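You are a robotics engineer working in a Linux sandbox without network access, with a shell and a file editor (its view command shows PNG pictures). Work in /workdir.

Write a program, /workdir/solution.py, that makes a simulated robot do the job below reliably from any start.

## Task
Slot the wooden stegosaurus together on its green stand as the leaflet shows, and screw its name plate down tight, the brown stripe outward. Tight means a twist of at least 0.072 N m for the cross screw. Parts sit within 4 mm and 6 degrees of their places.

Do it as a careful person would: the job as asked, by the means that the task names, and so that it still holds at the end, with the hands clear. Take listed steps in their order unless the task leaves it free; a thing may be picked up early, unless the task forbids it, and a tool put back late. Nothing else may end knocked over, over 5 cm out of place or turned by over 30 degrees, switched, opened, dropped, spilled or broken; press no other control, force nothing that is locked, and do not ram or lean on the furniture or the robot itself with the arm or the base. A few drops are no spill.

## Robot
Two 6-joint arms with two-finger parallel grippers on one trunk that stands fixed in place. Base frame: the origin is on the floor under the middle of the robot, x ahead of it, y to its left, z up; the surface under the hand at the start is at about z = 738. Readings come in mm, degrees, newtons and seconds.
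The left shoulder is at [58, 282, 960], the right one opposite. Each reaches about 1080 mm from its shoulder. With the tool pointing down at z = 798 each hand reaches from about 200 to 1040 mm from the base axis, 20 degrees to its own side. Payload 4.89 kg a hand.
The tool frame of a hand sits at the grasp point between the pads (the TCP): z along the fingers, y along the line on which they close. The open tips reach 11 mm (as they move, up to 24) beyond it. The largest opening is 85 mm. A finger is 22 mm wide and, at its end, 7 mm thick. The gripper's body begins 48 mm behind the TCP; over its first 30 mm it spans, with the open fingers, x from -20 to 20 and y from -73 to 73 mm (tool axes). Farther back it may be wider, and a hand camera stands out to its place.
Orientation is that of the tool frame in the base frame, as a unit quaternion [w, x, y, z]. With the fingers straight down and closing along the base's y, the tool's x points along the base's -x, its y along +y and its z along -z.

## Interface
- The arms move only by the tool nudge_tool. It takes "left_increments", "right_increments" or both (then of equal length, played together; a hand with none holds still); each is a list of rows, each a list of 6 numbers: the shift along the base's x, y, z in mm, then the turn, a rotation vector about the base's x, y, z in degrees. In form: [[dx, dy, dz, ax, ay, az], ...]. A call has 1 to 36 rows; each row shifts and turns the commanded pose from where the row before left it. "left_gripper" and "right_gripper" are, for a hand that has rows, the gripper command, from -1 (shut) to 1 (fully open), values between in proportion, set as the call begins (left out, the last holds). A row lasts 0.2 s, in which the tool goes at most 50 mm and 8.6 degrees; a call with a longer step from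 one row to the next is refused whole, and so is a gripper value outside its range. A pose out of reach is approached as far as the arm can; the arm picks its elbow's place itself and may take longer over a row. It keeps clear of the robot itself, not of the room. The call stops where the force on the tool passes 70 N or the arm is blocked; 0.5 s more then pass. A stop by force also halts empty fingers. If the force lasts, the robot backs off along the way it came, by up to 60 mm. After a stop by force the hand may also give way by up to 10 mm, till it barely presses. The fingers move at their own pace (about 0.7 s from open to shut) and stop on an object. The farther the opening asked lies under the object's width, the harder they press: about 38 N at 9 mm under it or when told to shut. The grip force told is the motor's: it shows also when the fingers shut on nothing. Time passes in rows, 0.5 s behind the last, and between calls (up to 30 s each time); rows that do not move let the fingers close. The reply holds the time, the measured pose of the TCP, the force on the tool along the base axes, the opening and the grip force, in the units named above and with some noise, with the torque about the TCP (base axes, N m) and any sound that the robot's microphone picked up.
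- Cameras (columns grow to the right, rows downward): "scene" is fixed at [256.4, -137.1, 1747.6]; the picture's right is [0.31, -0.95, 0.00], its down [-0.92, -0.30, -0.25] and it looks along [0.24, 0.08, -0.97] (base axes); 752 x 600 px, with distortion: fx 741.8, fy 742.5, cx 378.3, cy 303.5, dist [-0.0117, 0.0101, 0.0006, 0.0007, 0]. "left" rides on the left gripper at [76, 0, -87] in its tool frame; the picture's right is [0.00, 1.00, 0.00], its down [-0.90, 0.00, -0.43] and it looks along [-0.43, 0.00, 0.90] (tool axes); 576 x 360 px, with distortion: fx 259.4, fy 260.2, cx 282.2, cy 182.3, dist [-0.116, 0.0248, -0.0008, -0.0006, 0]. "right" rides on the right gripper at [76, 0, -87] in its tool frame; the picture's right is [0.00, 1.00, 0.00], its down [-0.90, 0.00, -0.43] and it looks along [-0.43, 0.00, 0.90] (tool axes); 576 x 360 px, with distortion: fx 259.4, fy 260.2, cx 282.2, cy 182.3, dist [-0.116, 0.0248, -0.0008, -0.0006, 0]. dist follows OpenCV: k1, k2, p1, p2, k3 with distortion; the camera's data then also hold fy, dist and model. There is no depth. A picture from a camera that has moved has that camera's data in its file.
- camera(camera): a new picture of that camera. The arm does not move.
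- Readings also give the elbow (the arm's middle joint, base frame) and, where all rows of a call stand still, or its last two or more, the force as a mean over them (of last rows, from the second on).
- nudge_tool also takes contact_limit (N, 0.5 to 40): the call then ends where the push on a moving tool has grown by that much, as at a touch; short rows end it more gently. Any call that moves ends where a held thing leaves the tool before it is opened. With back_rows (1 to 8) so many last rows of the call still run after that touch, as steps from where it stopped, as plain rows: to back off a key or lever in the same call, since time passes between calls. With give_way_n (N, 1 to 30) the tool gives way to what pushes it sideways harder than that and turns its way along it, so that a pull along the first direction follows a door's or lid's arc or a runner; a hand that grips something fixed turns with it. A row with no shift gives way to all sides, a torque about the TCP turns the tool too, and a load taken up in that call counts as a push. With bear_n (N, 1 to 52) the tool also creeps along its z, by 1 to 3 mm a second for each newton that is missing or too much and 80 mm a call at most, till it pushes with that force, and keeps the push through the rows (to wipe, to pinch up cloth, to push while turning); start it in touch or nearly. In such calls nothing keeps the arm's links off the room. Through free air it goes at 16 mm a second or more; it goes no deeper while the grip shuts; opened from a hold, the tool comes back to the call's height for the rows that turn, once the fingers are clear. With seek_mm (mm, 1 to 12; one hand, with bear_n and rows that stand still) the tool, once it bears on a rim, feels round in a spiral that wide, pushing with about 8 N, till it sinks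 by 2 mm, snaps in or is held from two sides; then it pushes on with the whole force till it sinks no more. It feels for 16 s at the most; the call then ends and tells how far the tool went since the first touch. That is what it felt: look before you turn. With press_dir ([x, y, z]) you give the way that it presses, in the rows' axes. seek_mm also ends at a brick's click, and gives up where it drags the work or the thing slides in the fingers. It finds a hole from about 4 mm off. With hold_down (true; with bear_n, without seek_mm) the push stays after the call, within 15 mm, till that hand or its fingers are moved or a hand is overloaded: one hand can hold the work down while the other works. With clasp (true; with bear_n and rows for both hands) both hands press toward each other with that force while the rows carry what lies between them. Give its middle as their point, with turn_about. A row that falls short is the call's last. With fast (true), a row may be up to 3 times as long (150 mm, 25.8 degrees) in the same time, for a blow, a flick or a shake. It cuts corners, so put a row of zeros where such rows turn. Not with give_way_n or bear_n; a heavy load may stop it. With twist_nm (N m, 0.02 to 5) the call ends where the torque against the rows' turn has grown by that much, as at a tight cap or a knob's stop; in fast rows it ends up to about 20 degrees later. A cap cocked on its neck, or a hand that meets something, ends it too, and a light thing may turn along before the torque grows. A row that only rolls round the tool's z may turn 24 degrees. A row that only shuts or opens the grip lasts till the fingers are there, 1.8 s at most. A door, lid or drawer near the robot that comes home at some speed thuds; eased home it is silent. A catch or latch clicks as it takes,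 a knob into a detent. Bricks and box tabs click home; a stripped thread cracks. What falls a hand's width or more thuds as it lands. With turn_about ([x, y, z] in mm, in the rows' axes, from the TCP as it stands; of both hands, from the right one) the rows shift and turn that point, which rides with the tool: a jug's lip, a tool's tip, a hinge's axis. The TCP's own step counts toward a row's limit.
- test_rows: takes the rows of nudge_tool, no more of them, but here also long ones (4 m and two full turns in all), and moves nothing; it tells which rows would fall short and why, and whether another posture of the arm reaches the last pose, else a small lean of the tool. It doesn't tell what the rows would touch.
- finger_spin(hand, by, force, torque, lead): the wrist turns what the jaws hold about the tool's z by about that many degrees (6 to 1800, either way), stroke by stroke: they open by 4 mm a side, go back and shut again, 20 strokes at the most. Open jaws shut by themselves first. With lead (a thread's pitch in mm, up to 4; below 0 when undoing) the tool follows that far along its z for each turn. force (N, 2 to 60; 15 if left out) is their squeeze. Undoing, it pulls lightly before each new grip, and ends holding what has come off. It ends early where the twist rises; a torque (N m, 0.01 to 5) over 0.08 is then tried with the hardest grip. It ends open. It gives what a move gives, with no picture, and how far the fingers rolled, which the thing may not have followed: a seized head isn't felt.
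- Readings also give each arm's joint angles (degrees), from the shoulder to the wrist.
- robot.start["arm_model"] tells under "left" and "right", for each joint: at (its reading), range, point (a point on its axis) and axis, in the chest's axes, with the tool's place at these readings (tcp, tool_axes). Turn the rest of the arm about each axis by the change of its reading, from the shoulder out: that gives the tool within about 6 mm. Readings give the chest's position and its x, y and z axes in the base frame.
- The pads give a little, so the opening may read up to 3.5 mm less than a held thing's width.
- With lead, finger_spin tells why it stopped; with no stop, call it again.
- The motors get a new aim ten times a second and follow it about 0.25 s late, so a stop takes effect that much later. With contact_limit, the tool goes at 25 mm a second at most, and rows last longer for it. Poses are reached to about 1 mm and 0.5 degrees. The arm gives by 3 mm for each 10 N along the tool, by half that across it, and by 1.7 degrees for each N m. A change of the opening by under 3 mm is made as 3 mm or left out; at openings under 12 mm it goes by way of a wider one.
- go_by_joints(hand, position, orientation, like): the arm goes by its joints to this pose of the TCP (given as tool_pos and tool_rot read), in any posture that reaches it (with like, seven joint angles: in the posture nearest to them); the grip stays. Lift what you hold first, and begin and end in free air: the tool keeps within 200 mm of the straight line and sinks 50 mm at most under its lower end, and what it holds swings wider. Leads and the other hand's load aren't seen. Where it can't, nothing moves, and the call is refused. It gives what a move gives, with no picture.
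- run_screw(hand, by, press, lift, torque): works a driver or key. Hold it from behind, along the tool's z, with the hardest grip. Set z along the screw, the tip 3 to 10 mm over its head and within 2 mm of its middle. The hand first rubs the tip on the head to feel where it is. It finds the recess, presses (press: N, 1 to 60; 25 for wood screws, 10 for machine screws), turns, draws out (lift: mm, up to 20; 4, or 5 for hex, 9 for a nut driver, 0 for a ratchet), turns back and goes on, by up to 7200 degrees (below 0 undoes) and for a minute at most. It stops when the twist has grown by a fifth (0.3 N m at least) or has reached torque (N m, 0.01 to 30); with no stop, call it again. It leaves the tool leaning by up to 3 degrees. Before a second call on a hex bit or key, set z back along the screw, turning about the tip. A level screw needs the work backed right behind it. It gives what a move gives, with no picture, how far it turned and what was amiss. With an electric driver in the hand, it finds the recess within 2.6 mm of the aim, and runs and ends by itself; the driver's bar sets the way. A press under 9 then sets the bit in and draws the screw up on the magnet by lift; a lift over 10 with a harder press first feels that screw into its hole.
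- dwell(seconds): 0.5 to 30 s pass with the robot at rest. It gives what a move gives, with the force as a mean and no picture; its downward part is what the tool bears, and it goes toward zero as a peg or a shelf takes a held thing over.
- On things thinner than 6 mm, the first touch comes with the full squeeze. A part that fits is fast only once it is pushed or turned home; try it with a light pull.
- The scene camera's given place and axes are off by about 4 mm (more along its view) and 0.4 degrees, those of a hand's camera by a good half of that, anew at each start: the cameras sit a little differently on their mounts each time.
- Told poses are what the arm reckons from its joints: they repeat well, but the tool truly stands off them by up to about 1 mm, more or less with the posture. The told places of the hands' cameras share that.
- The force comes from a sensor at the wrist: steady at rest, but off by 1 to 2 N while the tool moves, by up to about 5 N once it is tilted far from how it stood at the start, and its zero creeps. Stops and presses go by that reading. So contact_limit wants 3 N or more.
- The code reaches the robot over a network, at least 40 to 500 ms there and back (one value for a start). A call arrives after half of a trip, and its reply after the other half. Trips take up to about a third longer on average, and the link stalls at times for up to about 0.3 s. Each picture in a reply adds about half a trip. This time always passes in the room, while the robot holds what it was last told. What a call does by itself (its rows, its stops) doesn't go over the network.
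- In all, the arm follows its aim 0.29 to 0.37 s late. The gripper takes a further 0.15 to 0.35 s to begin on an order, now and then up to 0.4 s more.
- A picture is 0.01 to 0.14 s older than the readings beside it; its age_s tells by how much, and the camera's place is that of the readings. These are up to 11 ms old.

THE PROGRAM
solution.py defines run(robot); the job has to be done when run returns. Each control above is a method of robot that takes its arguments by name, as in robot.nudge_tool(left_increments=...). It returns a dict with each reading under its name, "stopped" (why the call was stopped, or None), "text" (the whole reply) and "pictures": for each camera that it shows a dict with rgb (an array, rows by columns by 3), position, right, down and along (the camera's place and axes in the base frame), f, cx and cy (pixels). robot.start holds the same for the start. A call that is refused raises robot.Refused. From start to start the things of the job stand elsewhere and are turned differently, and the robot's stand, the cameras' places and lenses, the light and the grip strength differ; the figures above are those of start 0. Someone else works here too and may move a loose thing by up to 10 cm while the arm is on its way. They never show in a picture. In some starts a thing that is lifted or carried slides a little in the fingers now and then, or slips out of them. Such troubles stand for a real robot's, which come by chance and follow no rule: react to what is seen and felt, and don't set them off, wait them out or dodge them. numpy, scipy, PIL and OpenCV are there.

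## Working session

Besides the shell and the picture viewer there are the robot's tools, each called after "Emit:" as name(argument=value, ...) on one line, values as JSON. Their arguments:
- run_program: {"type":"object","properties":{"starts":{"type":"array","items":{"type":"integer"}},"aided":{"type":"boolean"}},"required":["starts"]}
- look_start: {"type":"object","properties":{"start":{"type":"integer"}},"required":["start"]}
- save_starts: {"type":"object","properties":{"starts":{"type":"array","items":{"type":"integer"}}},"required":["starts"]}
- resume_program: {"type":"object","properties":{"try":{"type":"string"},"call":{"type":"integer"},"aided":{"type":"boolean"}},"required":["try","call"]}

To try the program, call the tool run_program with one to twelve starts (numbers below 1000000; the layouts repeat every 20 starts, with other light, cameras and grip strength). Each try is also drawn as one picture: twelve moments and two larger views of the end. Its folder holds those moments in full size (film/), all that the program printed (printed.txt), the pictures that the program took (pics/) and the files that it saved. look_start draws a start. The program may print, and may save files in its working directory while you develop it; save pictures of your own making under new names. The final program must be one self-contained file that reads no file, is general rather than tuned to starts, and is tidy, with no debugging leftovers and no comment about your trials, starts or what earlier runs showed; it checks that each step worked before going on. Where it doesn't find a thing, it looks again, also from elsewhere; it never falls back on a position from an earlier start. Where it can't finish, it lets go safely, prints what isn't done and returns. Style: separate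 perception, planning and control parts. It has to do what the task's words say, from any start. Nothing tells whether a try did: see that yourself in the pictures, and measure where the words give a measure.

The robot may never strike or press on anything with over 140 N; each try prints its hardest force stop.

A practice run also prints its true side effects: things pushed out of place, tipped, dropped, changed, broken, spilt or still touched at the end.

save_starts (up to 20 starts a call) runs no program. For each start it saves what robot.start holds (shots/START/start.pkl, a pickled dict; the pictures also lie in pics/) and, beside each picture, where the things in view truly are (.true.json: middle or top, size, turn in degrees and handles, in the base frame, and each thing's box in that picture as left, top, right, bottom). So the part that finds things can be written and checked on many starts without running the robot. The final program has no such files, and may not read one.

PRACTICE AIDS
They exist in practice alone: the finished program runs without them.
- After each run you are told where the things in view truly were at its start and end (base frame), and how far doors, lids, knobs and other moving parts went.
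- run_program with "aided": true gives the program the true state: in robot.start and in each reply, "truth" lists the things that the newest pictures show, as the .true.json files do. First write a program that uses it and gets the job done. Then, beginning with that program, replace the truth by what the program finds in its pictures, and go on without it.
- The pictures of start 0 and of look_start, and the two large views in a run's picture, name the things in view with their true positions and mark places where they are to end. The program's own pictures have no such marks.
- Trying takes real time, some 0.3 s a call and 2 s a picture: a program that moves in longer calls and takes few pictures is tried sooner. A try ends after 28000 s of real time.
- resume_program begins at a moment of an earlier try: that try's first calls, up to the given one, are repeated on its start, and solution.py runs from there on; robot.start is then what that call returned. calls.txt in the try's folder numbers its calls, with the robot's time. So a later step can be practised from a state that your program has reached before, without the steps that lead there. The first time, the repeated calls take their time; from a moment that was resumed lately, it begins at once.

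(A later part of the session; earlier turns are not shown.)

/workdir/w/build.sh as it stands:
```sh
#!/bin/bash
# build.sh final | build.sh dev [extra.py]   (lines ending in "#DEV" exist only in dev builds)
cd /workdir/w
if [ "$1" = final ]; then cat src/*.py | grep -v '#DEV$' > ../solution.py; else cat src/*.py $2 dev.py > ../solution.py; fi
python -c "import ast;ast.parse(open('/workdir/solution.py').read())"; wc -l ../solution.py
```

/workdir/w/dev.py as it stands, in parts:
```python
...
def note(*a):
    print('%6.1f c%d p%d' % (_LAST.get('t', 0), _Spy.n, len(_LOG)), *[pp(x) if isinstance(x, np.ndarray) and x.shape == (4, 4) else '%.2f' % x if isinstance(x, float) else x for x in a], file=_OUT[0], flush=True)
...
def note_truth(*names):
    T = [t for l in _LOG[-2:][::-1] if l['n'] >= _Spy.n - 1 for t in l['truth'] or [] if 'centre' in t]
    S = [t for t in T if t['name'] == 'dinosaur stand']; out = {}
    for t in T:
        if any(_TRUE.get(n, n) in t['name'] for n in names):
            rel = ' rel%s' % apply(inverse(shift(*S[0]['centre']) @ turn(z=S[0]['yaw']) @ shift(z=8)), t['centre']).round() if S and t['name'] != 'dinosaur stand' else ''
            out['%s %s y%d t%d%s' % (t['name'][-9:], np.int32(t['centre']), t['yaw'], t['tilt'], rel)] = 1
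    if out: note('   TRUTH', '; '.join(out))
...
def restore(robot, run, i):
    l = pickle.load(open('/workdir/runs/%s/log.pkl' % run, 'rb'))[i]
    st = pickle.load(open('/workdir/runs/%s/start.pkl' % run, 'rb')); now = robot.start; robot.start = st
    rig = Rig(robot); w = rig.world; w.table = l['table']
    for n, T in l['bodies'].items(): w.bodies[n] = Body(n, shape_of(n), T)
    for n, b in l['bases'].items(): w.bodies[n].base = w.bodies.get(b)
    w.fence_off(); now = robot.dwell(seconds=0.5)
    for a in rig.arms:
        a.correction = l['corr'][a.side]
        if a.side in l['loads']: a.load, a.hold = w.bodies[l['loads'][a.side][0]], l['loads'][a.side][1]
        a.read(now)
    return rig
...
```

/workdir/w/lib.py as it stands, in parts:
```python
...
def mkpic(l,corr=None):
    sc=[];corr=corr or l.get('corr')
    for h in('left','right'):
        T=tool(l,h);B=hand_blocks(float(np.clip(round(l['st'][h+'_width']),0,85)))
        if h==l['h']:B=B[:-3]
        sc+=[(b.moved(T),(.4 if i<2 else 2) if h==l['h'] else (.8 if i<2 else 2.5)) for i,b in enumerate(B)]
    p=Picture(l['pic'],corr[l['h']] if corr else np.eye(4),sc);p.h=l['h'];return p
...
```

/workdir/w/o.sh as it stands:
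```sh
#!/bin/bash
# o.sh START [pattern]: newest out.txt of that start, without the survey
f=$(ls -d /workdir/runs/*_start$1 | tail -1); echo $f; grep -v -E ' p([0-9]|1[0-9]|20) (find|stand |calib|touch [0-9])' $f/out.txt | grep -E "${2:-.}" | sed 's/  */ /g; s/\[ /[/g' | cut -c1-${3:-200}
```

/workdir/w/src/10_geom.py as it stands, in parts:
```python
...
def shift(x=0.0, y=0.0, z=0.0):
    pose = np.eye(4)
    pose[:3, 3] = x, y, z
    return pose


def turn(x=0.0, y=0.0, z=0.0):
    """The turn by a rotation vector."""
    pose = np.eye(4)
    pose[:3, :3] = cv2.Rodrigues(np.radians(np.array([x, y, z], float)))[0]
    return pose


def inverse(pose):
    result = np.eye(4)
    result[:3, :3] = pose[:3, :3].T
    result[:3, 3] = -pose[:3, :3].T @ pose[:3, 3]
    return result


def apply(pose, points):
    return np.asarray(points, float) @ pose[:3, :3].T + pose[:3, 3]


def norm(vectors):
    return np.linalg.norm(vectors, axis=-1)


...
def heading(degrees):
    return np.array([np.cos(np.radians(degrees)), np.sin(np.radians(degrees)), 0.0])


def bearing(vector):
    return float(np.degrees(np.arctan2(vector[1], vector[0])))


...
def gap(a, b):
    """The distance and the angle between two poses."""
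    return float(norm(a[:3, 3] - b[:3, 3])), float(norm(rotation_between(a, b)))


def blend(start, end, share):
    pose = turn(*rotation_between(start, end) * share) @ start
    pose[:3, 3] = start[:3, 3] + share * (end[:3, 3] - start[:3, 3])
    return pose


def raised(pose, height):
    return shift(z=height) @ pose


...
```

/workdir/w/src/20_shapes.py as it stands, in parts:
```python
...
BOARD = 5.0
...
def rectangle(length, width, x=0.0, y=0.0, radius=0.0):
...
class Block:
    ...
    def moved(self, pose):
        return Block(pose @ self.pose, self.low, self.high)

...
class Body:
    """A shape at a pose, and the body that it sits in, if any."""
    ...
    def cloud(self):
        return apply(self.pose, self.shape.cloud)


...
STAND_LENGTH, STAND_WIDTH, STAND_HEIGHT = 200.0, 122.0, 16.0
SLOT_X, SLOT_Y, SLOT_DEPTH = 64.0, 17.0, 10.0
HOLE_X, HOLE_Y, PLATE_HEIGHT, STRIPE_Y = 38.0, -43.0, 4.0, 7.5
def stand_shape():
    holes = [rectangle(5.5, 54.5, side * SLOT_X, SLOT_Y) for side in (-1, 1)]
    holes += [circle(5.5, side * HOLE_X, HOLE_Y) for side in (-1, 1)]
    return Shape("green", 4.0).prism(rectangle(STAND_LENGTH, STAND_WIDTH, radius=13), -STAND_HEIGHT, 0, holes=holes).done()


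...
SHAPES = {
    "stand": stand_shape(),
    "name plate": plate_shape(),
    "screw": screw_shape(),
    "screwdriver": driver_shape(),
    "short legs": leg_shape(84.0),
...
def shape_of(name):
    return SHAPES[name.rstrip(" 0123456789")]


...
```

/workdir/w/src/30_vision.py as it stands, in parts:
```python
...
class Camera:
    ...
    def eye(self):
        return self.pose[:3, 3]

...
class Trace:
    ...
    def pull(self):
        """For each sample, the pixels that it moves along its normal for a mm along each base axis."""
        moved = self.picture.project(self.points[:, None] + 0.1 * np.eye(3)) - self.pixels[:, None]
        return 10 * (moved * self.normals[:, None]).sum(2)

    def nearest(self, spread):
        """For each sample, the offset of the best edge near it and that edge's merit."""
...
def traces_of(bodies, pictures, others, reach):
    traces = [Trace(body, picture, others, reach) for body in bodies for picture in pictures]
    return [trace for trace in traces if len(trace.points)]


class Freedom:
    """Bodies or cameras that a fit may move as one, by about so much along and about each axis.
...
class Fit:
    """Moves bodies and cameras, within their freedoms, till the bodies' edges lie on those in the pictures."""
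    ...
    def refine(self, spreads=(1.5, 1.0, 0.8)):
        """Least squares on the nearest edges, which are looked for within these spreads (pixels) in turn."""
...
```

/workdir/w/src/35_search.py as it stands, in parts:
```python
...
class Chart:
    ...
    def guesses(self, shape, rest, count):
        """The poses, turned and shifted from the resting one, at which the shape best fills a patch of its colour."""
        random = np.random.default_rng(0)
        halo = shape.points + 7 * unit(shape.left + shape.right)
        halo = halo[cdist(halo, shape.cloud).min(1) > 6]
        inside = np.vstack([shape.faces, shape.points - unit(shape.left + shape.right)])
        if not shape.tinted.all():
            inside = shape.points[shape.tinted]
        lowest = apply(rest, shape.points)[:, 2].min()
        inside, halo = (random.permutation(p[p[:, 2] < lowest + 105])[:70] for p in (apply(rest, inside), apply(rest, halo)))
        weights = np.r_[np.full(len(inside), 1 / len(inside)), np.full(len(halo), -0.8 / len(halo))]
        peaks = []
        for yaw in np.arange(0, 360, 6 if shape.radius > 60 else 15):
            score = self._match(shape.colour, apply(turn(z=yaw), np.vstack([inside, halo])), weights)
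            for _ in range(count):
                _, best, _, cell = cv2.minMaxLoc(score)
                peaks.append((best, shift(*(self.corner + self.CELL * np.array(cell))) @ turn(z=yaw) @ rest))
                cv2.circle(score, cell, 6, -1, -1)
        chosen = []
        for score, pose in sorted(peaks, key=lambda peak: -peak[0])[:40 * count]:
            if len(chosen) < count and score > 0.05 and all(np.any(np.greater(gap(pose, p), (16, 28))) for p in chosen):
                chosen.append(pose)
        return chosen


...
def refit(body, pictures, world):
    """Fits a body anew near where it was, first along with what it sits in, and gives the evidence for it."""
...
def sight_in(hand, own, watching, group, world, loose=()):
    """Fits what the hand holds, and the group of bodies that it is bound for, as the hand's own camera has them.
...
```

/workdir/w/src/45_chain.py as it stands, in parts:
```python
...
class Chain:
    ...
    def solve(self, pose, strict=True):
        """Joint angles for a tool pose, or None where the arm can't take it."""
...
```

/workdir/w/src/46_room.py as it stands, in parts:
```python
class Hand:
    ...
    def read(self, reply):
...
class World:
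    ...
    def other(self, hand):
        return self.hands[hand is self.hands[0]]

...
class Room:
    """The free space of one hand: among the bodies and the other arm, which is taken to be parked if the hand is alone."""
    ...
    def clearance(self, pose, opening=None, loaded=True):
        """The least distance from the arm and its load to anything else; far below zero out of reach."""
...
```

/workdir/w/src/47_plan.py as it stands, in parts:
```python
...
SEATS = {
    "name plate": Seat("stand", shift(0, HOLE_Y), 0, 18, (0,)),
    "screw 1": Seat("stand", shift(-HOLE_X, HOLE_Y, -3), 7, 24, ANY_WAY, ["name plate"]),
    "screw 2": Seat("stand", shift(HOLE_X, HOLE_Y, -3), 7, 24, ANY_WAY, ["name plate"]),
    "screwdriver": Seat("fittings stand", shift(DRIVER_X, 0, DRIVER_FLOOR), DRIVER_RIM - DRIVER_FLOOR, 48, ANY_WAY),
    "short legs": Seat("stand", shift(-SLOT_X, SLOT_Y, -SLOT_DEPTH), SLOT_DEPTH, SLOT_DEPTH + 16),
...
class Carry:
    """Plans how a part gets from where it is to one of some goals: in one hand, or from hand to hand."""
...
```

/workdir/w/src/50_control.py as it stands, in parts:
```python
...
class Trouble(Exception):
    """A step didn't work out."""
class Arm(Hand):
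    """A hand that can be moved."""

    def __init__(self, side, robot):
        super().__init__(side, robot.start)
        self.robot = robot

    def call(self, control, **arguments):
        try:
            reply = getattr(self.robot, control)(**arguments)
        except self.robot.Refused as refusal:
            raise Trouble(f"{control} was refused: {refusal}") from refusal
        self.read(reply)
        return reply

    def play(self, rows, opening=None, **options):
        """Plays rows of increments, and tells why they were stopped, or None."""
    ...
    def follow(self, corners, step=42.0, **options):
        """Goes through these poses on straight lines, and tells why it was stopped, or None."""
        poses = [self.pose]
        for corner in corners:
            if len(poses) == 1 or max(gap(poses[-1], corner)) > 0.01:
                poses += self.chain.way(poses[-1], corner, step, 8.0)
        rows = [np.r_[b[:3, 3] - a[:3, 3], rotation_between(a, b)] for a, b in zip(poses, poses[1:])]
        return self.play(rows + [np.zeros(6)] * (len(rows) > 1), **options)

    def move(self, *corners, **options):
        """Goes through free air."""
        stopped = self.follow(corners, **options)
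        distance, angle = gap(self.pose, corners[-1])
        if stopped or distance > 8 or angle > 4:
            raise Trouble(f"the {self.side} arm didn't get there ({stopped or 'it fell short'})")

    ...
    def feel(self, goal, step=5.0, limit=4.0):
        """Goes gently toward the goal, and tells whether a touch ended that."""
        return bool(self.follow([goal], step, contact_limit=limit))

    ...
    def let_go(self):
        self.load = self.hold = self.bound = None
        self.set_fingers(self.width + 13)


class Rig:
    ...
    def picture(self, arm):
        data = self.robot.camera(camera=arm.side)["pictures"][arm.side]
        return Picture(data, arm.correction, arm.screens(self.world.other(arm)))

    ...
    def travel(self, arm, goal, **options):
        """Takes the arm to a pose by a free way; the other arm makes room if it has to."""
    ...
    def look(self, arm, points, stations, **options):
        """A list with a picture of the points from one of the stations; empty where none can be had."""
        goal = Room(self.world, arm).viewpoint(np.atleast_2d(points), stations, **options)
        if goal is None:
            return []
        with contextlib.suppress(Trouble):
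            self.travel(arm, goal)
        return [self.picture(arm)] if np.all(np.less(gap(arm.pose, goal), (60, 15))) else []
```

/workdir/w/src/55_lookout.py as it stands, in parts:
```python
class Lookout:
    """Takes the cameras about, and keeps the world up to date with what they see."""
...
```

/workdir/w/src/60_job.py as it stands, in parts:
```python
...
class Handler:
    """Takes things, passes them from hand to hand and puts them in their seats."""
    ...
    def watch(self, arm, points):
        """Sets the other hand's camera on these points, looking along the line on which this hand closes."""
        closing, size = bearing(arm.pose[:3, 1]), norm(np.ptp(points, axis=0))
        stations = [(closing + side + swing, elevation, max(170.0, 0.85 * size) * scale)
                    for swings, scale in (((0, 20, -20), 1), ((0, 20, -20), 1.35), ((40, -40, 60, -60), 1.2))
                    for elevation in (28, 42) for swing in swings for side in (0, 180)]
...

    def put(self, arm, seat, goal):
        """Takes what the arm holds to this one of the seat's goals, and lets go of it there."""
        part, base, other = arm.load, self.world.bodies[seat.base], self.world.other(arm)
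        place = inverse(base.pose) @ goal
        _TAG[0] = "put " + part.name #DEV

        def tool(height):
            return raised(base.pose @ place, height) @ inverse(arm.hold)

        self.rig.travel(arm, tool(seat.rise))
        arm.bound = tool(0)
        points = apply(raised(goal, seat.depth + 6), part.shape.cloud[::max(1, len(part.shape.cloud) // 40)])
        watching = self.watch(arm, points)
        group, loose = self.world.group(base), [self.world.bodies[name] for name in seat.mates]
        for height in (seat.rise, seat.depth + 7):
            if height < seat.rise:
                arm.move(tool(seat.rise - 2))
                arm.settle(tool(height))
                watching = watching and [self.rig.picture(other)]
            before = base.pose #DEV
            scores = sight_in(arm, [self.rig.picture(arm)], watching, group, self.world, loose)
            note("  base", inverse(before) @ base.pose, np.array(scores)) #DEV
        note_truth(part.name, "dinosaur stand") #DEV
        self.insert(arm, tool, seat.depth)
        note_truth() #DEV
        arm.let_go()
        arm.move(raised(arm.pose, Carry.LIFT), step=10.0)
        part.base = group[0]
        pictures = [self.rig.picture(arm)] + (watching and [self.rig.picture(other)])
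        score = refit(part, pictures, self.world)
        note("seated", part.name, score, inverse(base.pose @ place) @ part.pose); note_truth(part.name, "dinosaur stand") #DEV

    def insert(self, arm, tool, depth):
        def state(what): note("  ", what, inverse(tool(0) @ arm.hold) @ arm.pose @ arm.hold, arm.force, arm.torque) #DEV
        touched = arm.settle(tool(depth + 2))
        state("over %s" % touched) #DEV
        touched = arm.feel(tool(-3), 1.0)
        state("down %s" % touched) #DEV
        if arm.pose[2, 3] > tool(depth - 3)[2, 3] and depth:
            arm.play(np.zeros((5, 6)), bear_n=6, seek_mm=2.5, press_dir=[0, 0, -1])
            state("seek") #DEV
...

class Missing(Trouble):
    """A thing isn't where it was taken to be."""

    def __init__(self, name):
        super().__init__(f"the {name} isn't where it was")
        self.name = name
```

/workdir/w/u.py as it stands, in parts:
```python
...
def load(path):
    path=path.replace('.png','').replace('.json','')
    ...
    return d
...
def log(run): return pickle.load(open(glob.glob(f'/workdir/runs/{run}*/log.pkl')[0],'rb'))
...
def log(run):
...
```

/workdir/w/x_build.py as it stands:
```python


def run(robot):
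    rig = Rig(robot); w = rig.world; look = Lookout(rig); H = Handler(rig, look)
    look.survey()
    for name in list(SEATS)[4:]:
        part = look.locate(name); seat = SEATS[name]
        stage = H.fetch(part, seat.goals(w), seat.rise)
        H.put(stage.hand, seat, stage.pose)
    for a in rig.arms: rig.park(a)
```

View /workdir/w/a.png

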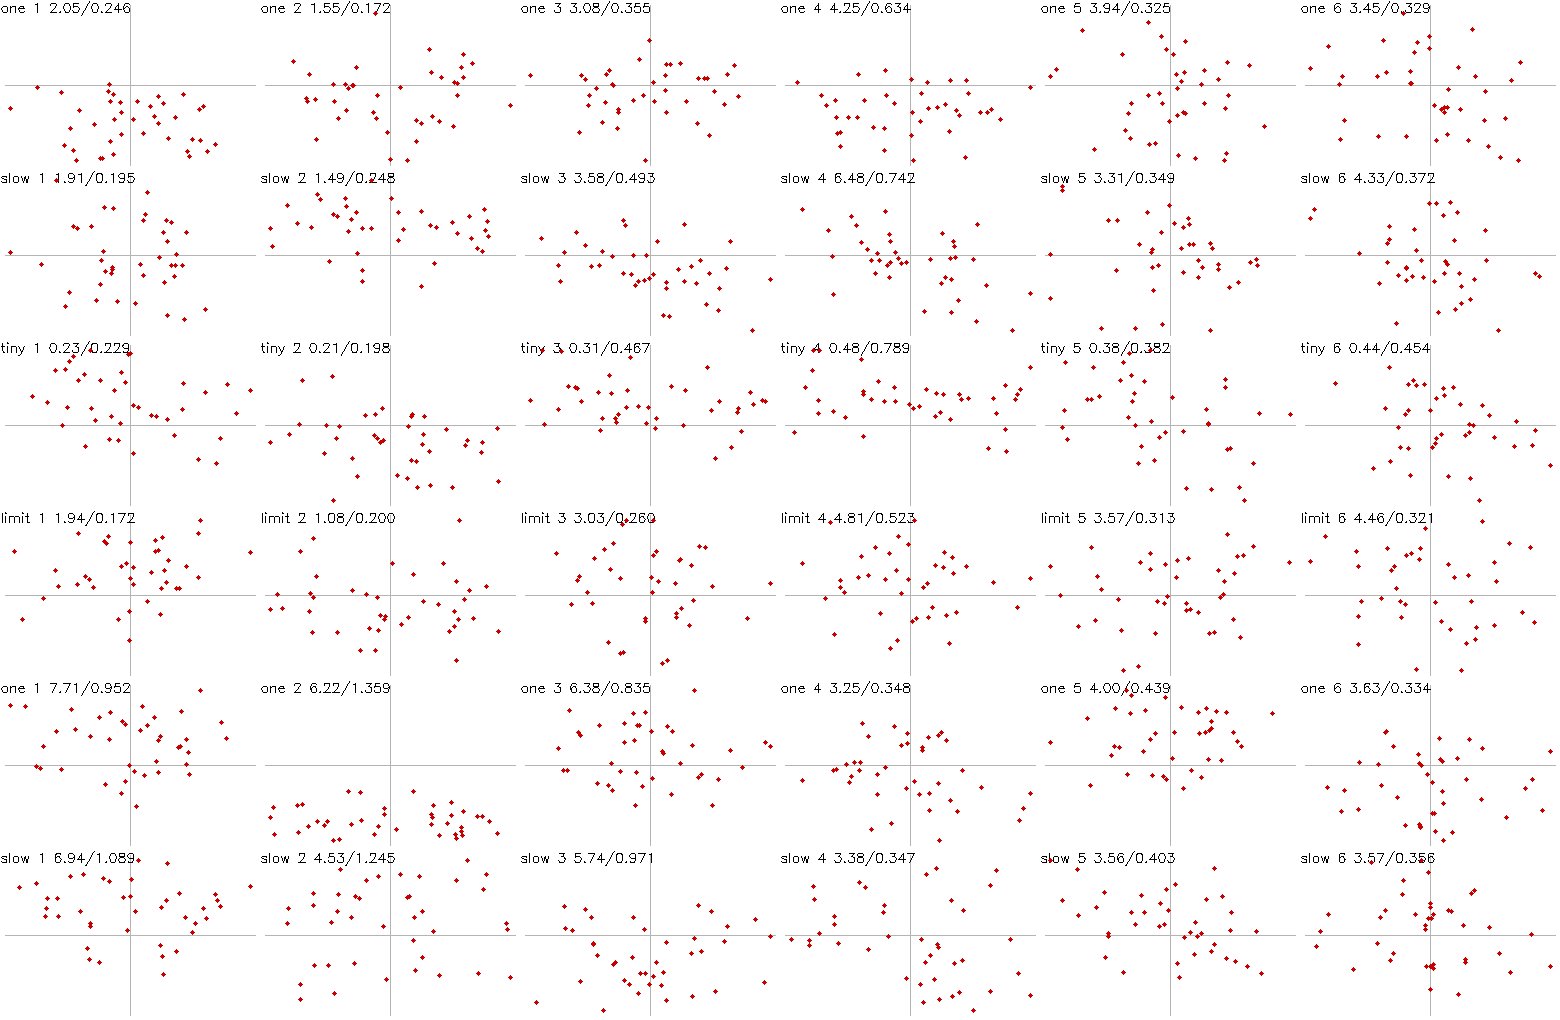

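```bash
cd /workdir/w
python - <<'E'
import re
p='/workdir/w/src/50_control.py';s=open(p).read()
s=s.replace('''    """A hand that can be moved."""

    def __init__(self, side, robot):
        super().__init__(side, robot.start)
        self.robot = robot
''','''    """A hand that can be moved. Its aim is the commanded pose, which the measured one scatters about."""

    def __init__(self, side, robot):
        super().__init__(side, robot.start)
        self.robot, self.aim = robot, self.pose
''')
s=s.replace('''        self.read(reply)
        return reply
''','''        self.read(reply)
        self.aim = self.pose
        return reply
''')
s=s.replace('''        poses = [self.pose]
''','''        poses = [self.aim]
''')
s=s.replace('''        return self.play(rows + [np.zeros(6)] * (len(rows) > 1), **options)
''','''        stopped = self.play(rows + [np.zeros(6)] * (len(rows) > 1), **options)
        if not stopped and is_near(poses[-1], self.pose, 1.5 + 0.3 * norm(self.force), 0.8):
            self.aim = blend(poses[-1], self.pose, 0.25)
        return stopped
''')
s=s.replace("np.all(np.less(gap(arm.pose, goal), (60, 15)))","is_near(arm.pose, goal, 60, 15)")
s=s.replace('''        distance, angle = gap(self.pose, corners[-1])
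        if stopped or distance > 8 or angle > 4:''','''        if stopped or not is_near(self.pose, corners[-1], 8, 4):''')
open(p,'w').write(s)
p='/workdir/w/src/10_geom.py';s=open(p).read()
s=s.replace('''def blend(''','''def is_near(a, b, distance, angle):
    return bool(np.all(np.less(gap(a, b), (distance, angle))))


def blend(''')
s=s.replace('''def inverse(''','''def about(point, motion):
    """A motion carried out about a point instead of about the origin."""
    return shift(*point) @ motion @ shift(*np.negative(point))


def inverse(''')
open(p,'w').write(s)
p='/workdir/w/src/35_search.py';s=open(p).read()
s=s.replace("all(np.any(np.greater(gap(pose, p), (16, 28))) for p in chosen)","not any(is_near(pose, other, 16, 28) for other in chosen)")
open(p,'w').write(s)
p='/workdir/w/src/20_shapes.py';s=open(p).read()
s=s.replace("rectangle(5.5, 54.5,","rectangle(5.5, 55,")
open(p,'w').write(s)
E
cat > x_ins.py <<'E'


def trial(H, arm, seat, place, beta, err):
    w = H.world; base = w.bodies['stand']; other = w.other(arm)
    def tool(local=np.eye(4)): return base.pose @ place @ shift(z=seat.depth) @ local @ inverse(arm.hold)
    def rel(): return inverse(base.pose @ place @ shift(z=seat.depth)) @ arm.pose @ arm.hold
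    arm.move(tool(shift(z=9)), step=4)
    b0, h0 = base.pose, arm.hold
    base.pose = shift(*base.pose[:2, 3], w.table + 16) @ turn(z=bearing(base.pose[:3, 0]))
    s = sight_in(arm, [H.rig.picture(arm)], [H.rig.picture(other)], [base], w)
    note('   after last: stand', inverse(b0) @ base.pose, 'hold', inverse(h0) @ arm.hold, np.array(s))
    E = shift(err[0], err[1]) @ turn(z=err[2]); z = []
    sx = -np.sign(apply(inverse(base.pose @ place), other.pose[:3, 3])[0])
    C = (2.5 * sx, 0, 0)
    def L(dx, dy, dz, b): return tool(E @ shift(sx * dx, dy, dz) @ about(C, turn(y=sx * b)))
    def corner(): return (apply(rel(), C) - C) * (sx, 1, 1)
    arm.move(L(-1.7, 0, 7, beta))
    for dy in (0, .7, -.7, 0, 1.4, -1.4):
        arm.feel(L(-1.7, dy, 1.8, beta), 2)
        arm.feel(L(-1.7, dy, -4, beta), 0.6, 3); c = corner(); h = c[2]
        note('tap', c, arm.force, arm.torque)
        if h < -0.9: break
    dy = c[1]
    P = [(-0.7, dy, h - .1, beta), (0.3, dy, h - .3, beta), (1.3, dy, h - .4, beta)]
    P += [(1.3 + 1.2 * s, dy, h - .4, beta * (1 - s)) for s in np.linspace(0, 1, 11)[1:]]
    st = arm.follow([L(*p) for p in P])
    note('TRIAL', beta, err, corner(), arm.force, arm.torque)
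    arm.follow([L(2.5, dy, h + 3 * s, beta * s) for s in np.linspace(0, 1, 6)] + [L(2.5, dy, 6, beta)])

def run(robot):
    rig = restore(robot, '018_start6', 24); w = rig.world; look = Lookout(rig); H = Handler(rig, look)
    rg = np.random.default_rng(1); arm = rig.arms[1]; seat = SEATS['short legs']
    place = min(seat.poses, key=lambda p: gap(w.bodies['stand'].pose @ p, arm.load.pose)[1])
    for i in range(12):
        trial(H, arm, seat, place, 25, rg.uniform(-1, 1, 3) * (0.6, 0.6, 0.3) * (i > 1))
E
./build.sh dev x_ins.py
```

```text
2055 ../solution.py
```

Emit:
resume_program(try="018_start6", call=75)

```text
start 6: the program ran to its end; ended at 166 s after 3 calls; force stops 1, the hardest at 77 N; side effects: dino leg short is still touched; dino head is still touched; picture: runs/021_start6/film.png
truly, at the start (base frame, mm): dinosaur stand middle [439.0, -73.0, 749.0], turned -86.0 degrees; short leg frame middle [509.0, -323.0, 787.0], turned 6.0 degrees; tall leg frame middle [550.0, 232.0, 795.0], turned 12.0 degrees; red rib middle [460.0, 212.0, 784.0], turned 12.0 degrees; orange rib middle [463.0, -327.0, 794.0], turned 6.0 degrees; yellow rib middle [505.0, 222.0, 789.0], turned 12.0 degrees; blue rib middle [416.0, 202.0, 777.0], turned 12.0 degrees; tail spike piece middle [418.0, -332.0, 769.0], turned 6.0 degrees; dinosaur backbone middle [560.0, -40.0, 793.0], turned -90.0 degrees; dinosaur head middle [408.0, 76.0, 752.0], turned -47.0 degrees; name plate middle [308.0, -10.0, 763.0], turned -92.0 degrees; cross screw middle [467.0, -234.0, 744.0], turned 23.0 degrees; cross screw middle [537.0, -257.0, 744.0], turned 137.0 degrees; backbone rest middle [560.0, -26.0, 771.0], turned -90.0 degrees; slotted stand middle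 [483.0, 217.0, 748.0], turned -78.0 degrees; stegosaurus leaflet middle [737.0, -47.0, 873.0], turned -90.0 degrees
truly, at the end (base frame, mm): dinosaur stand middle [439.0, -73.0, 749.0], turned -86.0 degrees; short leg frame middle [407.0, 100.0, 783.0], turned 98.0 degrees; tall leg frame middle [550.0, 232.0, 795.0], turned 12.0 degrees; red rib middle [460.0, 212.0, 784.0], turned 12.0 degrees; orange rib middle [463.0, -327.0, 794.0], turned 6.0 degrees; yellow rib middle [505.0, 222.0, 789.0], turned 12.0 degrees; blue rib middle [416.0, 202.0, 777.0], turned 12.0 degrees; dinosaur backbone middle [560.0, -40.0, 793.0], turned -90.0 degrees; dinosaur head middle [395.0, 116.0, 752.0], turned -36.0 degrees; name plate middle [308.0, -10.0, 763.0], turned -92.0 degrees; cross screw middle [537.0, -257.0, 744.0], turned 137.0 degrees; slotted stand middle [483.0, 217.0, 748.0], turned -78.0 degrees; backbone rest middle [560.0, -26.0, 771.0], turned -90.0 degrees; stegosaurus leaflet middle [737.0, -47.0, 873.0], turned -90.0 degrees; fittings stand middle [304.0, -106.0, 759.0], turned -92.0 degrees; red round brick middle [510.0, 402.0, 752.0], turned 90.0 degrees
't get there (stopped in row 5 (right hand): the force on the tool passed its limit at 77 N (the readings are from after the stop) (hand on the other arm); the commanded pose is now the measured one)
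```

```bash
cd /workdir/w && ./o.sh 6 'tap|TRIAL|after|rror|>' | cut -d' ' -f5- | head -70
```

```text
/workdir/runs/021_start6
> nudge_tool {} ['right hand out of reach, approached as far as the arm can: row 5 (row 5: the arm would meet the other arm; short by 4.0 mm and 0.0 degrees)', 'stops so far: 1, the harde
place, 25, rg.uniform(-1, 1, 3) * (0.6, 0.6, 0.3) * (i > 1))
didn't get there (stopped in row 5 (right hand): the force on the tool passed its limit at 77 N (the readings are from after the stop) (hand on the other arm); the co
```

```bash
cd /workdir/w && sed -i 's/        a.read(now)/        a.read(now); a.aim = a.pose/' dev.py && ./build.sh dev x_ins.py
```

```text
2055 ../solution.py
```

Emit:
resume_program(try="018_start6", call=75)

```text
start 6: the program ran to its end; ended at 466 s after 157 calls; force stops 0; side effects: dino leg short is still touched; picture: runs/022_start6/film.png
truly, at the start (base frame, mm): dinosaur stand middle [439.0, -73.0, 749.0], turned -86.0 degrees; short leg frame middle [509.0, -323.0, 787.0], turned 6.0 degrees; tall leg frame middle [550.0, 232.0, 795.0], turned 12.0 degrees; red rib middle [460.0, 212.0, 784.0], turned 12.0 degrees; orange rib middle [463.0, -327.0, 794.0], turned 6.0 degrees; yellow rib middle [505.0, 222.0, 789.0], turned 12.0 degrees; blue rib middle [416.0, 202.0, 777.0], turned 12.0 degrees; tail spike piece middle [418.0, -332.0, 769.0], turned 6.0 degrees; dinosaur backbone middle [560.0, -40.0, 793.0], turned -90.0 degrees; dinosaur head middle [408.0, 76.0, 752.0], turned -47.0 degrees; name plate middle [308.0, -10.0, 763.0], turned -92.0 degrees; cross screw middle [467.0, -234.0, 744.0], turned 23.0 degrees; cross screw middle [537.0, -257.0, 744.0], turned 137.0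 degrees; backbone rest middle [560.0, -26.0, 771.0], turned -90.0 degrees; slotted stand middle [483.0, 217.0, 748.0], turned -78.0 degrees; stegosaurus leaflet middle [737.0, -47.0, 873.0], turned -90.0 degrees
truly, at the end (base frame, mm): dinosaur stand middle [430.0, -106.0, 749.0], turned -89.0 degrees; short leg frame middle [449.0, -60.0, 802.0], turned 91.0 degrees; tall leg frame middle [550.0, 232.0, 795.0], turned 12.0 degrees; red rib middle [460.0, 212.0, 784.0], turned 12.0 degrees; yellow rib middle [505.0, 222.0, 789.0], turned 12.0 degrees; blue rib middle [416.0, 202.0, 777.0], turned 12.0 degrees; tail spike piece middle [418.0, -332.0, 769.0], turned 6.0 degrees; dinosaur backbone middle [560.0, -40.0, 793.0], turned -90.0 degrees; dinosaur head middle [408.0, 76.0, 752.0], turned -47.0 degrees; name plate middle [308.0, -10.0, 763.0], turned -92.0 degrees; cross screw middle [467.0, -234.0, 744.0], turned 23.0 degrees; cross screw middle [537.0, -257.0, 744.0], turned 137.0 degrees; slotted stand middle [483.0, 217.0, 748.0], turned -78.0 degrees; backbone rest middle [560.0, -26.0, 771.0], turned -90.0 degrees; fittings stand middle [304.0, -106.0, 759.0], turned -92.0 degrees; stubby screwdriver middle [300.0, -214.0, 793.0], turned 84.0 degrees
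```

```bash
cd /workdir/w && ./o.sh 6 'tap|TRIAL|after|rror|>' | cut -d' ' -f5- | head -70
```

```text
/workdir/runs/022_start6
after last: stand [-0.11 -0.04 0.42 | 0.04 0.02 0.05] hold [0.22 -0.48 0.01 | -0.15 0.01 -0.16] [0.73 0.73]
tap [-2.36 0.3 -0.24] [0.1 -1.5 0.1] [0.21 0.01 -0.01]
tap [-0.66 0.6 -0.29] [-0.1 -1.4 0. ] [0.21 -0.02 0. ]
tap [-2.29 -0.5 -0.54] [-0.1 -1.8 -0.2] [0.23 -0.05 -0.02]
tap [-1.07 -0.53 -0.21] [-0.2 -0.8 0.2] [0.16 -0.05 -0.04]
tap [-2.21 1.71 -0.51] [0. -1.2 -0.3] [0.21 -0.04 -0.02]
tap [-1.93 -1.95 -1.91] [0. -0.9 0.6] [0.14 -0.06 -0.02]
TRIAL 25 [0. 0. -0.] [2.63 -1.23 -2.2 ] [0.4 -1.1 0.3] [0.08 -0.01 0. ]
after last: stand [3.07 -0.54 0.01 | 0.03 0.03 0.26] hold [-0.01 0.28 0.25 | 0.34 -0.23 0.52] [0.76 0.75]
tap [-1.67 -1.3 -1.84] [0.5 -1.2 0.6] [0.21 -0.05 -0.01]
TRIAL 25 [0. -0. -0.] [2.52 -0.48 -1.62] [-0.2 -0.3 0. ] [0.1 -0.09 -0.02]
after last: stand [3.12 -1.49 -0.10 | -0.06 -0.01 -0.17] hold [-0.06 0.56 0.08 | -0.10 -0.07 0.13] [0.76 0.75]
tap [-1.85 0.56 -0.25] [0.1 -1.3 -0.5] [0.15 0. 0.02]
tap [-2.83 0.28 -0.25] [-0.2 -1.4 0. ] [0.21 -0.01 -0.01]
tap [-1.4 -1.46 -1.77] [-0.4 -1.1 0. ] [0.21 -0.08 -0.04]
TRIAL 25 [0.39 -0.11 0.03] [2.01 -0.82 -2. ] [0.1 -1.1 0. ] [0.02 -0.1 -0.03]
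after last: stand [1.50 -0.70 0.17 | 0.03 0.02 -0.21] hold [0.38 -0.36 0.01 | 0.18 -0.10 -0.26] [0.73 0.76]
tap [-1.84 0.38 -0.04] [0.3 -1.1 0. ] [0.15 0.03 0.02]
tap [-0.53 0.98 0.23] [0.1 -1.5 0.1] [0.17 0.01 -0.01]
tap [-1.08 -0.39 -0.05] [0.3 -1.4 -0.5] [0.19 0.02 0.01]
tap [-1.39 0.66 -0.05] [-0.3 -1.5 0. ] [0.15 -0.03 -0.01]
tap [-0.55 1.51 0.33] [0. -1.4 -0.2] [0.19 0. 0.01]
tap [-1.08 -1.45 -1.89] [0.4 -1. 0.2] [0.12 -0.11 -0.02]
TRIAL 25 [-0.57 0.3 0.02] [2.31 -0.47 -2.3 ] [-0.1 -1.1 0. ] [0.05 0.01 -0.05]
after last: stand [3.24 -1.33 0.09 | 0.04 -0.03 0.11] hold [-0.24 -0.01 0.22 | 0.03 0.15 0.16] [0.75 0.74]
tap [-1.47 1.19 0.06] [0.1 -1.8 0.5] [0.22 0.06 0.02]
tap [-1.61 0.43 0.21] [0.4 -1.7 0. ] [0.21 0.05 0.03]
tap [-1.08 0.12 -0.24] [-0.2 -1.5 -0.3] [0.26 -0.02 -0.02]
tap [-1.96 -0.16 -0.19] [-0.4 -1.7 -0.3] [0.25 -0.08 -0.03]
tap [-1.81 2.37 -0.2 ] [-0.3 -1.3 -0.5] [0.2 -0.03 -0.02]
tap [-1.52 -1.82 -1.8 ] [0. -1. -0.5] [0.21 -0.08 -0.04]
TRIAL 25 [-0.2 0.35 -0.12] [3.07 -0.74 -2.22] [-0.8 -0.9 -0.1] [0.04 -0.08 0. ]
after last: stand [2.85 -1.34 -0.23 | -0.07 -0.07 -0.26] hold [0.10 0.19 -0.47 | 0.09 -0.12 0.15] [0.77 0.74]
tap [-1.86 -1.07 -1.47] [0.1 -1.2 -0.2] [0.18 -0.01 0. ]
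TRIAL 25 [-0.06 -0.44 -0.06] [2.38 -0.67 -1.38] [-0.2 -0.4 0.4] [-0.04 -0.04 -0.01]
after last: stand [2.13 -0.70 0.32 | 0.04 -0.01 -0.39] hold [-0.07 0.23 0.38 | 0.04 0.12 -0.07] [0.75 0.76]
tap [-1.35 0.38 -0.19] [-0.2 -1.3 -0.6] [0.2 -0.02 -0.01]
tap [-1.25 0.28 -0.09] [-0.3 -1.3 -0.5] [0.19 -0.04 -0.01]
tap [-1.4 -1.16 -1.73] [0.4 -1. -0.4] [0.19 -0.04 -0.01]
TRIAL 25 [-0.36 -0.29 0.15] [2.63 -1.95 -1.9 ] [-0.1 -0.4 0.2] [0.01 0.05 -0.04]
after last: stand [2.84 -0.59 -0.42 | -0.04 0.06 -0.28] hold [0.10 0.05 -0.37 | 0.09 -0.11 0.14] [0.74 0.74]
tap [-1.9 0.61 -0.09] [-0.3 -1.6 -0.8] [0.23 -0.05 -0.03]
tap [-0.76 0.78 -0.32] [-0.2 -1.2 0.9] [0.11 0.04 0.03]
tap [-2.13 -1.55 -1.54] [0.5 -1.4 0.1] [0.18 -0.01 0. ]
TRIAL 25 [-0.26 -0.02 0.29] [2.43 -1.58 -1.51] [0.7 -0.4 -0.5] [0.06 0. 0. ]
after last: stand [3.10 -0.64 0.04 | 0.08 0.02 -0.42] hold [-0.03 -0.37 0.39 | -0.04 0.07 0.02] [0.75 0.75]
tap [-2.02 0.08 0.25] [0.5 -1.7 -0.1] [0.2 0.07 0.03]
tap [-1.82 0.95 0.41] [-0.1 -1. -0.1] [0.11 -0.01 -0.03]
tap [-2.92 0.03 0.05] [0. -1.2 -0.3] [0.18 0.01 0.01]
tap [-1.91 -0.22 0.15] [-0.3 -1.1 -0.6] [0.18 -0.05 -0.01]
tap [-2.03 2.08 -0.25] [0.3 -0.9 0.1] [0.14 0.02 0.01]
tap [-2.82 -1.61 -0.87] [0. -2. -0.3] [0.25 -0.05 -0.02]
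TRIAL 25 [0.55 0.27 0.02] [1.88 -0.81 -0.49] [0.3 -0.8 -0.1] [0.1 0.03 -0.03]
after last: stand [2.59 -1.08 0.24 | -0.07 0.04 -0.53] hold [0.22 0.79 -0.12 | 0.18 -0.08 -0.13] [0.75 0.75]
tap [-1.16 -0.9 -1.83] [0.1 -0.6 -1.5] [0.13 -0.02 -0.01]
TRIAL 25 [-0.27 -0.41 0.28] [2.43 -0.78 -1.75] [0.2 -0.1 -0.5] [0.02 -0.04 -0.02]
after last: stand [3.44 -0.85 -0.27 | -0.01 -0.07 -0.23] hold [-0.37 0.12 0.09 | 0.11 0.11 0.34] [0.74 0.76]
tap [-1.91 0.36 0.07] [-0.4 -1. -0.3] [0.15 -0.08 -0.03]
tap [-1.69 -0.08 0.16] [-0.3 -1.5 -0.5] [0.23 -0.06 -0.04]
tap [-1.82 -1.88 -1.34] [-0.3 -1.2 -0.4] [0.2 -0.06 0. ]
TRIAL 25 [0.02 -0.46 0.07] [2.65 -2.01 -1.81] [-0.5 0.5 -0.1] [0.01 -0.08 -0.01]
after last: stand [2.42 -0.32 0.34 | 0.01 0.03 -0.71] hold [0.13 -0.10 -0.07 | 0.25 -0.02 -0.10] [0.76 0.77]
tap [-2.02 1.19 -0.02] [-0.1 -1. -0.3] [0.13 -0.01 0.02]
tap [-2.11 1.09 -0.12] [-0.3 -0.8 -0.6] [0.12 -0.05 -0.01]
tap [-1.99 -1.88 -1.66] [0. -1.4 0.3] [0.12 -0.07 -0.03]
TRIAL 25 [0.33 0.14 0.25] [1.62 -1.26 -1.75] [-0.4 -0.7 -0.2] [0.01 -0.06 -0.01]
```

```bash
cd /workdir/w && cat opt.py; cat > t21.py <<'E'
from lib import *
import lib
lib.SLOT_Y=18.7; SHAPES['stand']=stand_shape()
for run in ('018_start6','017_start21','016_start22','016_start26'):
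    L=log(run);l=L[-1] if run[:3]!='018' else L[20]
    T=L[19]['bodies']['stand'];B=Body('stand',SHAPES['stand'],T.copy());O=[Body(n,shape_of(n),t) for n,t in L[20]['bodies'].items() if n!='stand']
    P=[mkpic(x,l['corr']) for x in L[:20] if x['tag']=='cal'];P=[p for p in P if norm(p.eye-T[:3,3])<300]
    Fit([B],P,[Freedom([p],(1,1,1,.3,.3,.3)) for p in P],O).refine((1.5,1,1))
    R={}
    for t in traces_of([B],P,O,4):
        o,m=t.nearest(1.5);pl=t.pull()@T[:3,:3];q=apply(inverse(T),t.points)
        for name,c,r in(('s-',(-64,18.7),(4,29)),('s+',(64,18.7),(4,29)),('h-',(-38,-43),(4,4)),('h+',(38,-43),(4,4)),('y+',(0,61),(80,1)),('y-',(0,-61),(80,1)),('x+',(100,0),(1,45)),('x-',(-100,0),(1,45))):
            k=(np.abs(q[:,:2]-c)<r).all(1)&(q[:,2]>-.1)&(m>.2)
            R.setdefault(name,[]).append(np.c_[pl[k,:2],o[k]])
    print(run,{n:np.linalg.solve((A:=np.vstack(v))[:,:2].T@A[:,:2]+.1*np.eye(2),A[:,:2].T@A[:,2]).round(2).tolist() for n,v in R.items()})
E
python t21.py
```

```text
from lib import *
def dataset(n,runs=S14[:6],k=5):
    C=pickle.load(open('c14.pkl','rb'));D=[]
    for r in runs:
        L=log(r);B=true_bodies(L);b=B[n];oth=[x for x in B.values() if 'screw ' not in x.name and x is not b]
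        for h in('left','right'):
            P=[mkpic(l,C[r]) for l in L if l['h']==h]
            Q=[p for p in sorted(P,key=lambda p:-p.shows(b.cloud,oth).mean()/norm(p.eye-b.middle))[:k] if p.shows(b.cloud,oth).mean()>.4]
            if len(Q)>=3: D.append((Body(n,b.shape,b.pose.copy()),Q,oth))
    return D
def score(D,shape):
    s=[]
    for b,Q,oth in D:
        b.shape=shape; s.append(agreement(b,Q,oth))
    return np.mean(s)
def optimise(D,make,p,spread=[1,1,.3,0,0,1],rounds=(1,.5,.3),keys=None):
    for st in rounds:
        sh=make(p)
        for b,Q,oth in D: b.shape=sh;Fit([b],Q,[Freedom([b],spread)],oth).refine((1.5,1,.8))
        for k in keys or list(p):
            d=np.array([-2,-1,0,1,2])*st;s=np.array([score(D,make({**p,k:p[k]+x})) for x in d]);i=s.argmax()
            x=d[i]+(st*.5*(s[i+1]-s[i-1])/max(2*s[i]-s[i-1]-s[i+1],1e-9) if 0<i<4 else 0)
            p[k]=round(float(p[k]+x),2)
        print('%.3f'%score(D,make(p)),p,flush=True)
    return p
018_start6 {'s-': [-0.06, 0.0], 's+': [0.08, 0.27], 'h-': [0.1, -0.06], 'h+': [0.17, 0.04], 'y+': [-0.0, -0.0], 'y-': [0.01, -0.01], 'x+': [-0.09, 0.0], 'x-': [0.16, -0.0]}
017_start21 {'s-': [-0.0, -0.1], 's+': [0.27, 0.07], 'h-': [0.17, -0.38], 'h+': [0.2, -0.35], 'y+': [0.0, -0.01], 'y-': [0.02, -0.18], 'x+': [0.05, -0.0], 'x-': [0.12, 0.0]}Traceback (most recent call last):
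  File "/workdir/w/t21.py", line 6, in <module>
    T=L[19]['bodies']['stand'];B=Body('stand',SHAPES['stand'],T.copy());O=[Body(n,shape_of(n),t) for n,t in L[20]['bodies'].items() if n!='stand']
      ~^^^^
IndexError: list index out of range
```

```bash
cd /workdir/w
python - <<'E'
p='/workdir/w/src/20_shapes.py';s=open(p).read()
s=s.replace("SLOT_X, SLOT_Y, SLOT_DEPTH = 64.0, 17.0, 10.0","SLOT_X, SLOT_Y, SLOT_DEPTH = 64.0, 19.0, 10.0")
open(p,'w').write(s)
p='/workdir/w/src/60_job.py';s=open(p).read()
a=s.index("    def put(self");b=s.index("class Missing")
s=s[:a]+'''    def put(self, arm, seat, goal):
        """Takes what the arm holds to this one of the seat's goals, and lets go of it there."""
        part, base, other = arm.load, self.world.bodies[seat.base], self.world.other(arm)
        place = inverse(base.pose) @ goal
        _TAG[0] = "put " + part.name #DEV

        def tool(height, local=np.eye(4)):
            return base.pose @ place @ shift(z=height) @ local @ inverse(arm.hold)

        def state(what): note("  ", what, inverse(tool(0) @ arm.hold) @ arm.pose @ arm.hold, arm.force, arm.torque) #DEV
        self.state = state #DEV
        self.rig.travel(arm, tool(seat.rise))
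        arm.bound = tool(0)
        points = apply(raised(goal, seat.depth + 6), part.shape.cloud[::max(1, len(part.shape.cloud) // 40)])
        watching = self.watch(arm, points)
        group, loose = self.world.group(base), [self.world.bodies[name] for name in seat.mates]
        for height in (seat.rise, seat.depth + 7):
            if height < seat.rise:
                arm.feel(tool(height), 2.0)
                state("hover") #DEV
                watching = watching and [self.rig.picture(other)]
            before = base.pose #DEV
            scores = sight_in(arm, [self.rig.picture(arm)], watching, group, self.world, loose)
            note("  base", inverse(before) @ base.pose, np.array(scores)) #DEV
        note_truth(part.name, "dinosaur stand") #DEV
        if part.name.endswith("legs"):
            self.lean_in(arm, tool, seat.depth)
        else:
            self.tap_in(arm, tool, seat.depth)
        for limit in (6, 12, 20, 30):
            arm.feel(raised(arm.aim, -seat.depth - 12), 1.0, limit)
            state("press %d" % limit) #DEV
        arm.let_go()
        arm.move(raised(arm.pose, Carry.LIFT), step=10.0)
        part.base = group[0]
        pictures = [self.rig.picture(arm)] + (watching and [self.rig.picture(other)])
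        score = refit(part, pictures, self.world)
        note("seated", part.name, score, inverse(base.pose @ place) @ part.pose); note_truth(part.name, "dinosaur stand") #DEV

    def lean_in(self, arm, tool, depth):
        def leaning(side, angle, across, along, height):
            edge = (side * BOARD / 2, 0, 0)
            return tool(depth + height, shift(side * across, along) @ about(edge, turn(y=side * angle)))

        room = Room(self.world, arm)
        side = max((1, -1), key=lambda side: room.clearance(leaning(side, 25, 0, 0, 0), loaded=False))
        arm.move(leaning(side, 25, -1.7, 0, 7))
        for along in (0, 0.7, -0.7, 0, 1.4, -1.4):
            arm.feel(leaning(side, 25, -1.7, along, 1.8), 2.0)
            arm.feel(leaning(side, 25, -1.7, along, -4), 0.6, 3.0)
            _, along, height = apply(inverse(tool(depth) @ arm.hold) @ arm.load.pose, (side * BOARD / 2, 0, 0))
            note("   tap", along, height) #DEV
            if height < -0.9:
                break
        way = [(25, across) for across in (-0.7, 0.3)] + [(25 * (1 - share), 1.3 + 1.2 * share) for share in np.linspace(0, 1, 11)]
        arm.follow([leaning(side, angle, across, along, height - 0.3) for angle, across in way])
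        self.state("rolled") #DEV

    def tap_in(self, arm, tool, depth):
        for radius, angle in [(0, 0)] * 2 + [(0.5 + 0.07 * i, 137.5 * i) for i in range(20)]:
            aside = shift(*radius * heading(angle))
            arm.feel(tool(depth + 2.5, aside), 2.0)
            arm.feel(tool(depth - 6, aside), 0.6, 5.0)
            self.state("tap") #DEV
            if arm.pose[2, 3] < tool(depth - 2.5)[2, 3]:
                return
        raise Trouble(f"the {arm.load.name} didn't go in")


'''+s[b:]
open(p,'w').write(s)
E
./build.sh dev x_build.py
```

```text
2053 ../solution.py
```

Emit:
run_program(starts=[6], aided=true)

```text
start 6: the program ran to its end; ended at 184 s after 82 calls; force stops 0; side effects: none; picture: runs/023_start6/film.png
truly, at the start (base frame, mm): dinosaur stand middle [439.0, -73.0, 749.0], turned -86.0 degrees; short leg frame middle [509.0, -323.0, 787.0], turned 6.0 degrees; tall leg frame middle [550.0, 232.0, 795.0], turned 12.0 degrees; red rib middle [460.0, 212.0, 784.0], turned 12.0 degrees; orange rib middle [463.0, -327.0, 794.0], turned 6.0 degrees; yellow rib middle [505.0, 222.0, 789.0], turned 12.0 degrees; blue rib middle [416.0, 202.0, 777.0], turned 12.0 degrees; tail spike piece middle [418.0, -332.0, 769.0], turned 6.0 degrees; dinosaur backbone middle [560.0, -40.0, 793.0], turned -90.0 degrees; dinosaur head middle [408.0, 76.0, 752.0], turned -47.0 degrees; name plate middle [308.0, -10.0, 763.0], turned -92.0 degrees; cross screw middle [467.0, -234.0, 744.0], turned 23.0 degrees; cross screw middle [537.0, -257.0, 744.0], turned 137.0 degrees; backbone rest middle [560.0, -26.0, 771.0], turned -90.0 degrees; slotted stand middle [483.0, 217.0, 748.0], turned -78.0 degrees; stegosaurus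 leaflet middle [737.0, -47.0, 873.0], turned -90.0 degrees
truly, at the end (base frame, mm): dinosaur stand middle [439.0, -75.0, 749.0], turned -86.0 degrees; short leg frame middle [453.0, -10.0, 787.0], turned 95.0 degrees; tall leg frame middle [550.0, 232.0, 795.0], turned 12.0 degrees; red rib middle [460.0, 212.0, 784.0], turned 12.0 degrees; orange rib middle [463.0, -327.0, 794.0], turned 6.0 degrees; yellow rib middle [505.0, 222.0, 789.0], turned 12.0 degrees; blue rib middle [416.0, 202.0, 777.0], turned 12.0 degrees; tail spike piece middle [418.0, -332.0, 769.0], turned 6.0 degrees; dinosaur backbone middle [560.0, -40.0, 793.0], turned -90.0 degrees; dinosaur head middle [408.0, 76.0, 752.0], turned -47.0 degrees; name plate middle [308.0, -10.0, 763.0], turned -92.0 degrees; cross screw middle [467.0, -234.0, 744.0], turned 23.0 degrees; cross screw middle [537.0, -257.0, 744.0], turned 137.0 degrees; slotted stand middle [483.0, 217.0, 748.0], turned -78.0 degrees; backbone rest middle [560.0, -26.0, 771.0], turned -90.0 degrees; fittings stand middle [304.0, -106.0, 759.0], turned -92.0 degrees
^
  File "solution.py", line 1603, in move
    raise Trouble(f"the {self.side} arm didn't get there ({stopped or 'it fell short'})")
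<run_path>.Trouble: the right arm didn't get there (it fell short)
```

```bash
cd /workdir/w && ./o.sh 6 | grep -v -E 'sighted|base' | cut -d' ' -f3- | head -90
```

```text
/workdir/runs/023_start6
c56 p20 plan short legs right [0.00 0.00 86.42 | 180.00 0.00 90.00] 0.00
c59 p21 hover short legs 0.77 [509.32 -322.67 744.36 | 0.01 -0.05 6.08] [-0.64 0.29 -0.00 | 0.01 -0.05 0.20]
c59 p21 TRUTH leg frame [509 -323 787] y6 t0 rel[254. 52. 30.]
c63 p21 grasp short legs 4.90 5.00 [-0.1 -0.3 0.5]
c70 p23 hover [-0.12 -1.00 17.12 | -0.32 0.21 0.06] [-0.5 -0.5 0.2] [0.07 -0.07 0.02]
c72 p25 TRUTH aur stand [439 -73 749] y-86 t0; leg frame [453 -8 806] y95 t0 rel[-64. 19. 49.]
c75 p25 tap 0.08 -1.96
c76 p25 rolled [-3.24 0.10 7.92 | 0.15 0.19 0.15] [-0.5 -0.1 0.1] [0.06 -0.09 0. ]
c77 p25 press 6 [-2.97 0.18 -1.78 | 0.15 0.19 0.15] [-0.2 -0.3 0.6] [0.04 -0.09 0. ]
c78 p25 press 12 [-2.67 0.09 -1.88 | 0.03 0.19 0.15] [0.2 -0.4 0.2] [0.02 -0.05 0.01]
c79 p25 press 20 [-2.75 0.29 -1.98 | 0.03 0.19 0.15] [0.6 0.4 0.7] [0.05 -0.06 0. ]
c80 p25 press 30 [-2.48 -0.32 -15.68 | 0.03 0.08 0.15] [-0.4 0.3 19.6] [-0.06 0.05 -0.01]
c82 p25 Traceback (most recent call last):
"solution.py", line 2049, in run
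_run(_Spy(robot))

"solution.py", line 1991, in run
seat, stage.pose)

"solution.py", line 1941, in put
Carry.LIFT), step=10.0)

"solution.py", line 1603, in move
Trouble(f"the {self.side} arm didn't get there ({stopped or 'it fell short'})")
right arm didn't get there (it fell short)
c82 p25 cpu 29.22
```

```bash
cd /workdir/runs/023_start6; tail -4 calls.txt | cut -c1-500; tail -12 out.txt | cut -c1-200 | head -3; grep '>' out.txt | cut -c1-300 | tail -3; ls
```

```text
79 173.9 s nudge_tool
80 179.5 s nudge_tool
81 181.4 s nudge_tool
82 183.4 s nudge_tool
         ~~~~^^^^^^^^^^^^^
  File "solution.py", line 1991, in run
    H.put(stage.hand, seat, stage.pose)
<run_path>.Trouble: the right arm didn't get there (it fell short)
calls.txt
film
film.png
log.pkl
out.txt
pics
printed.txt
solution.py
start.pkl
```

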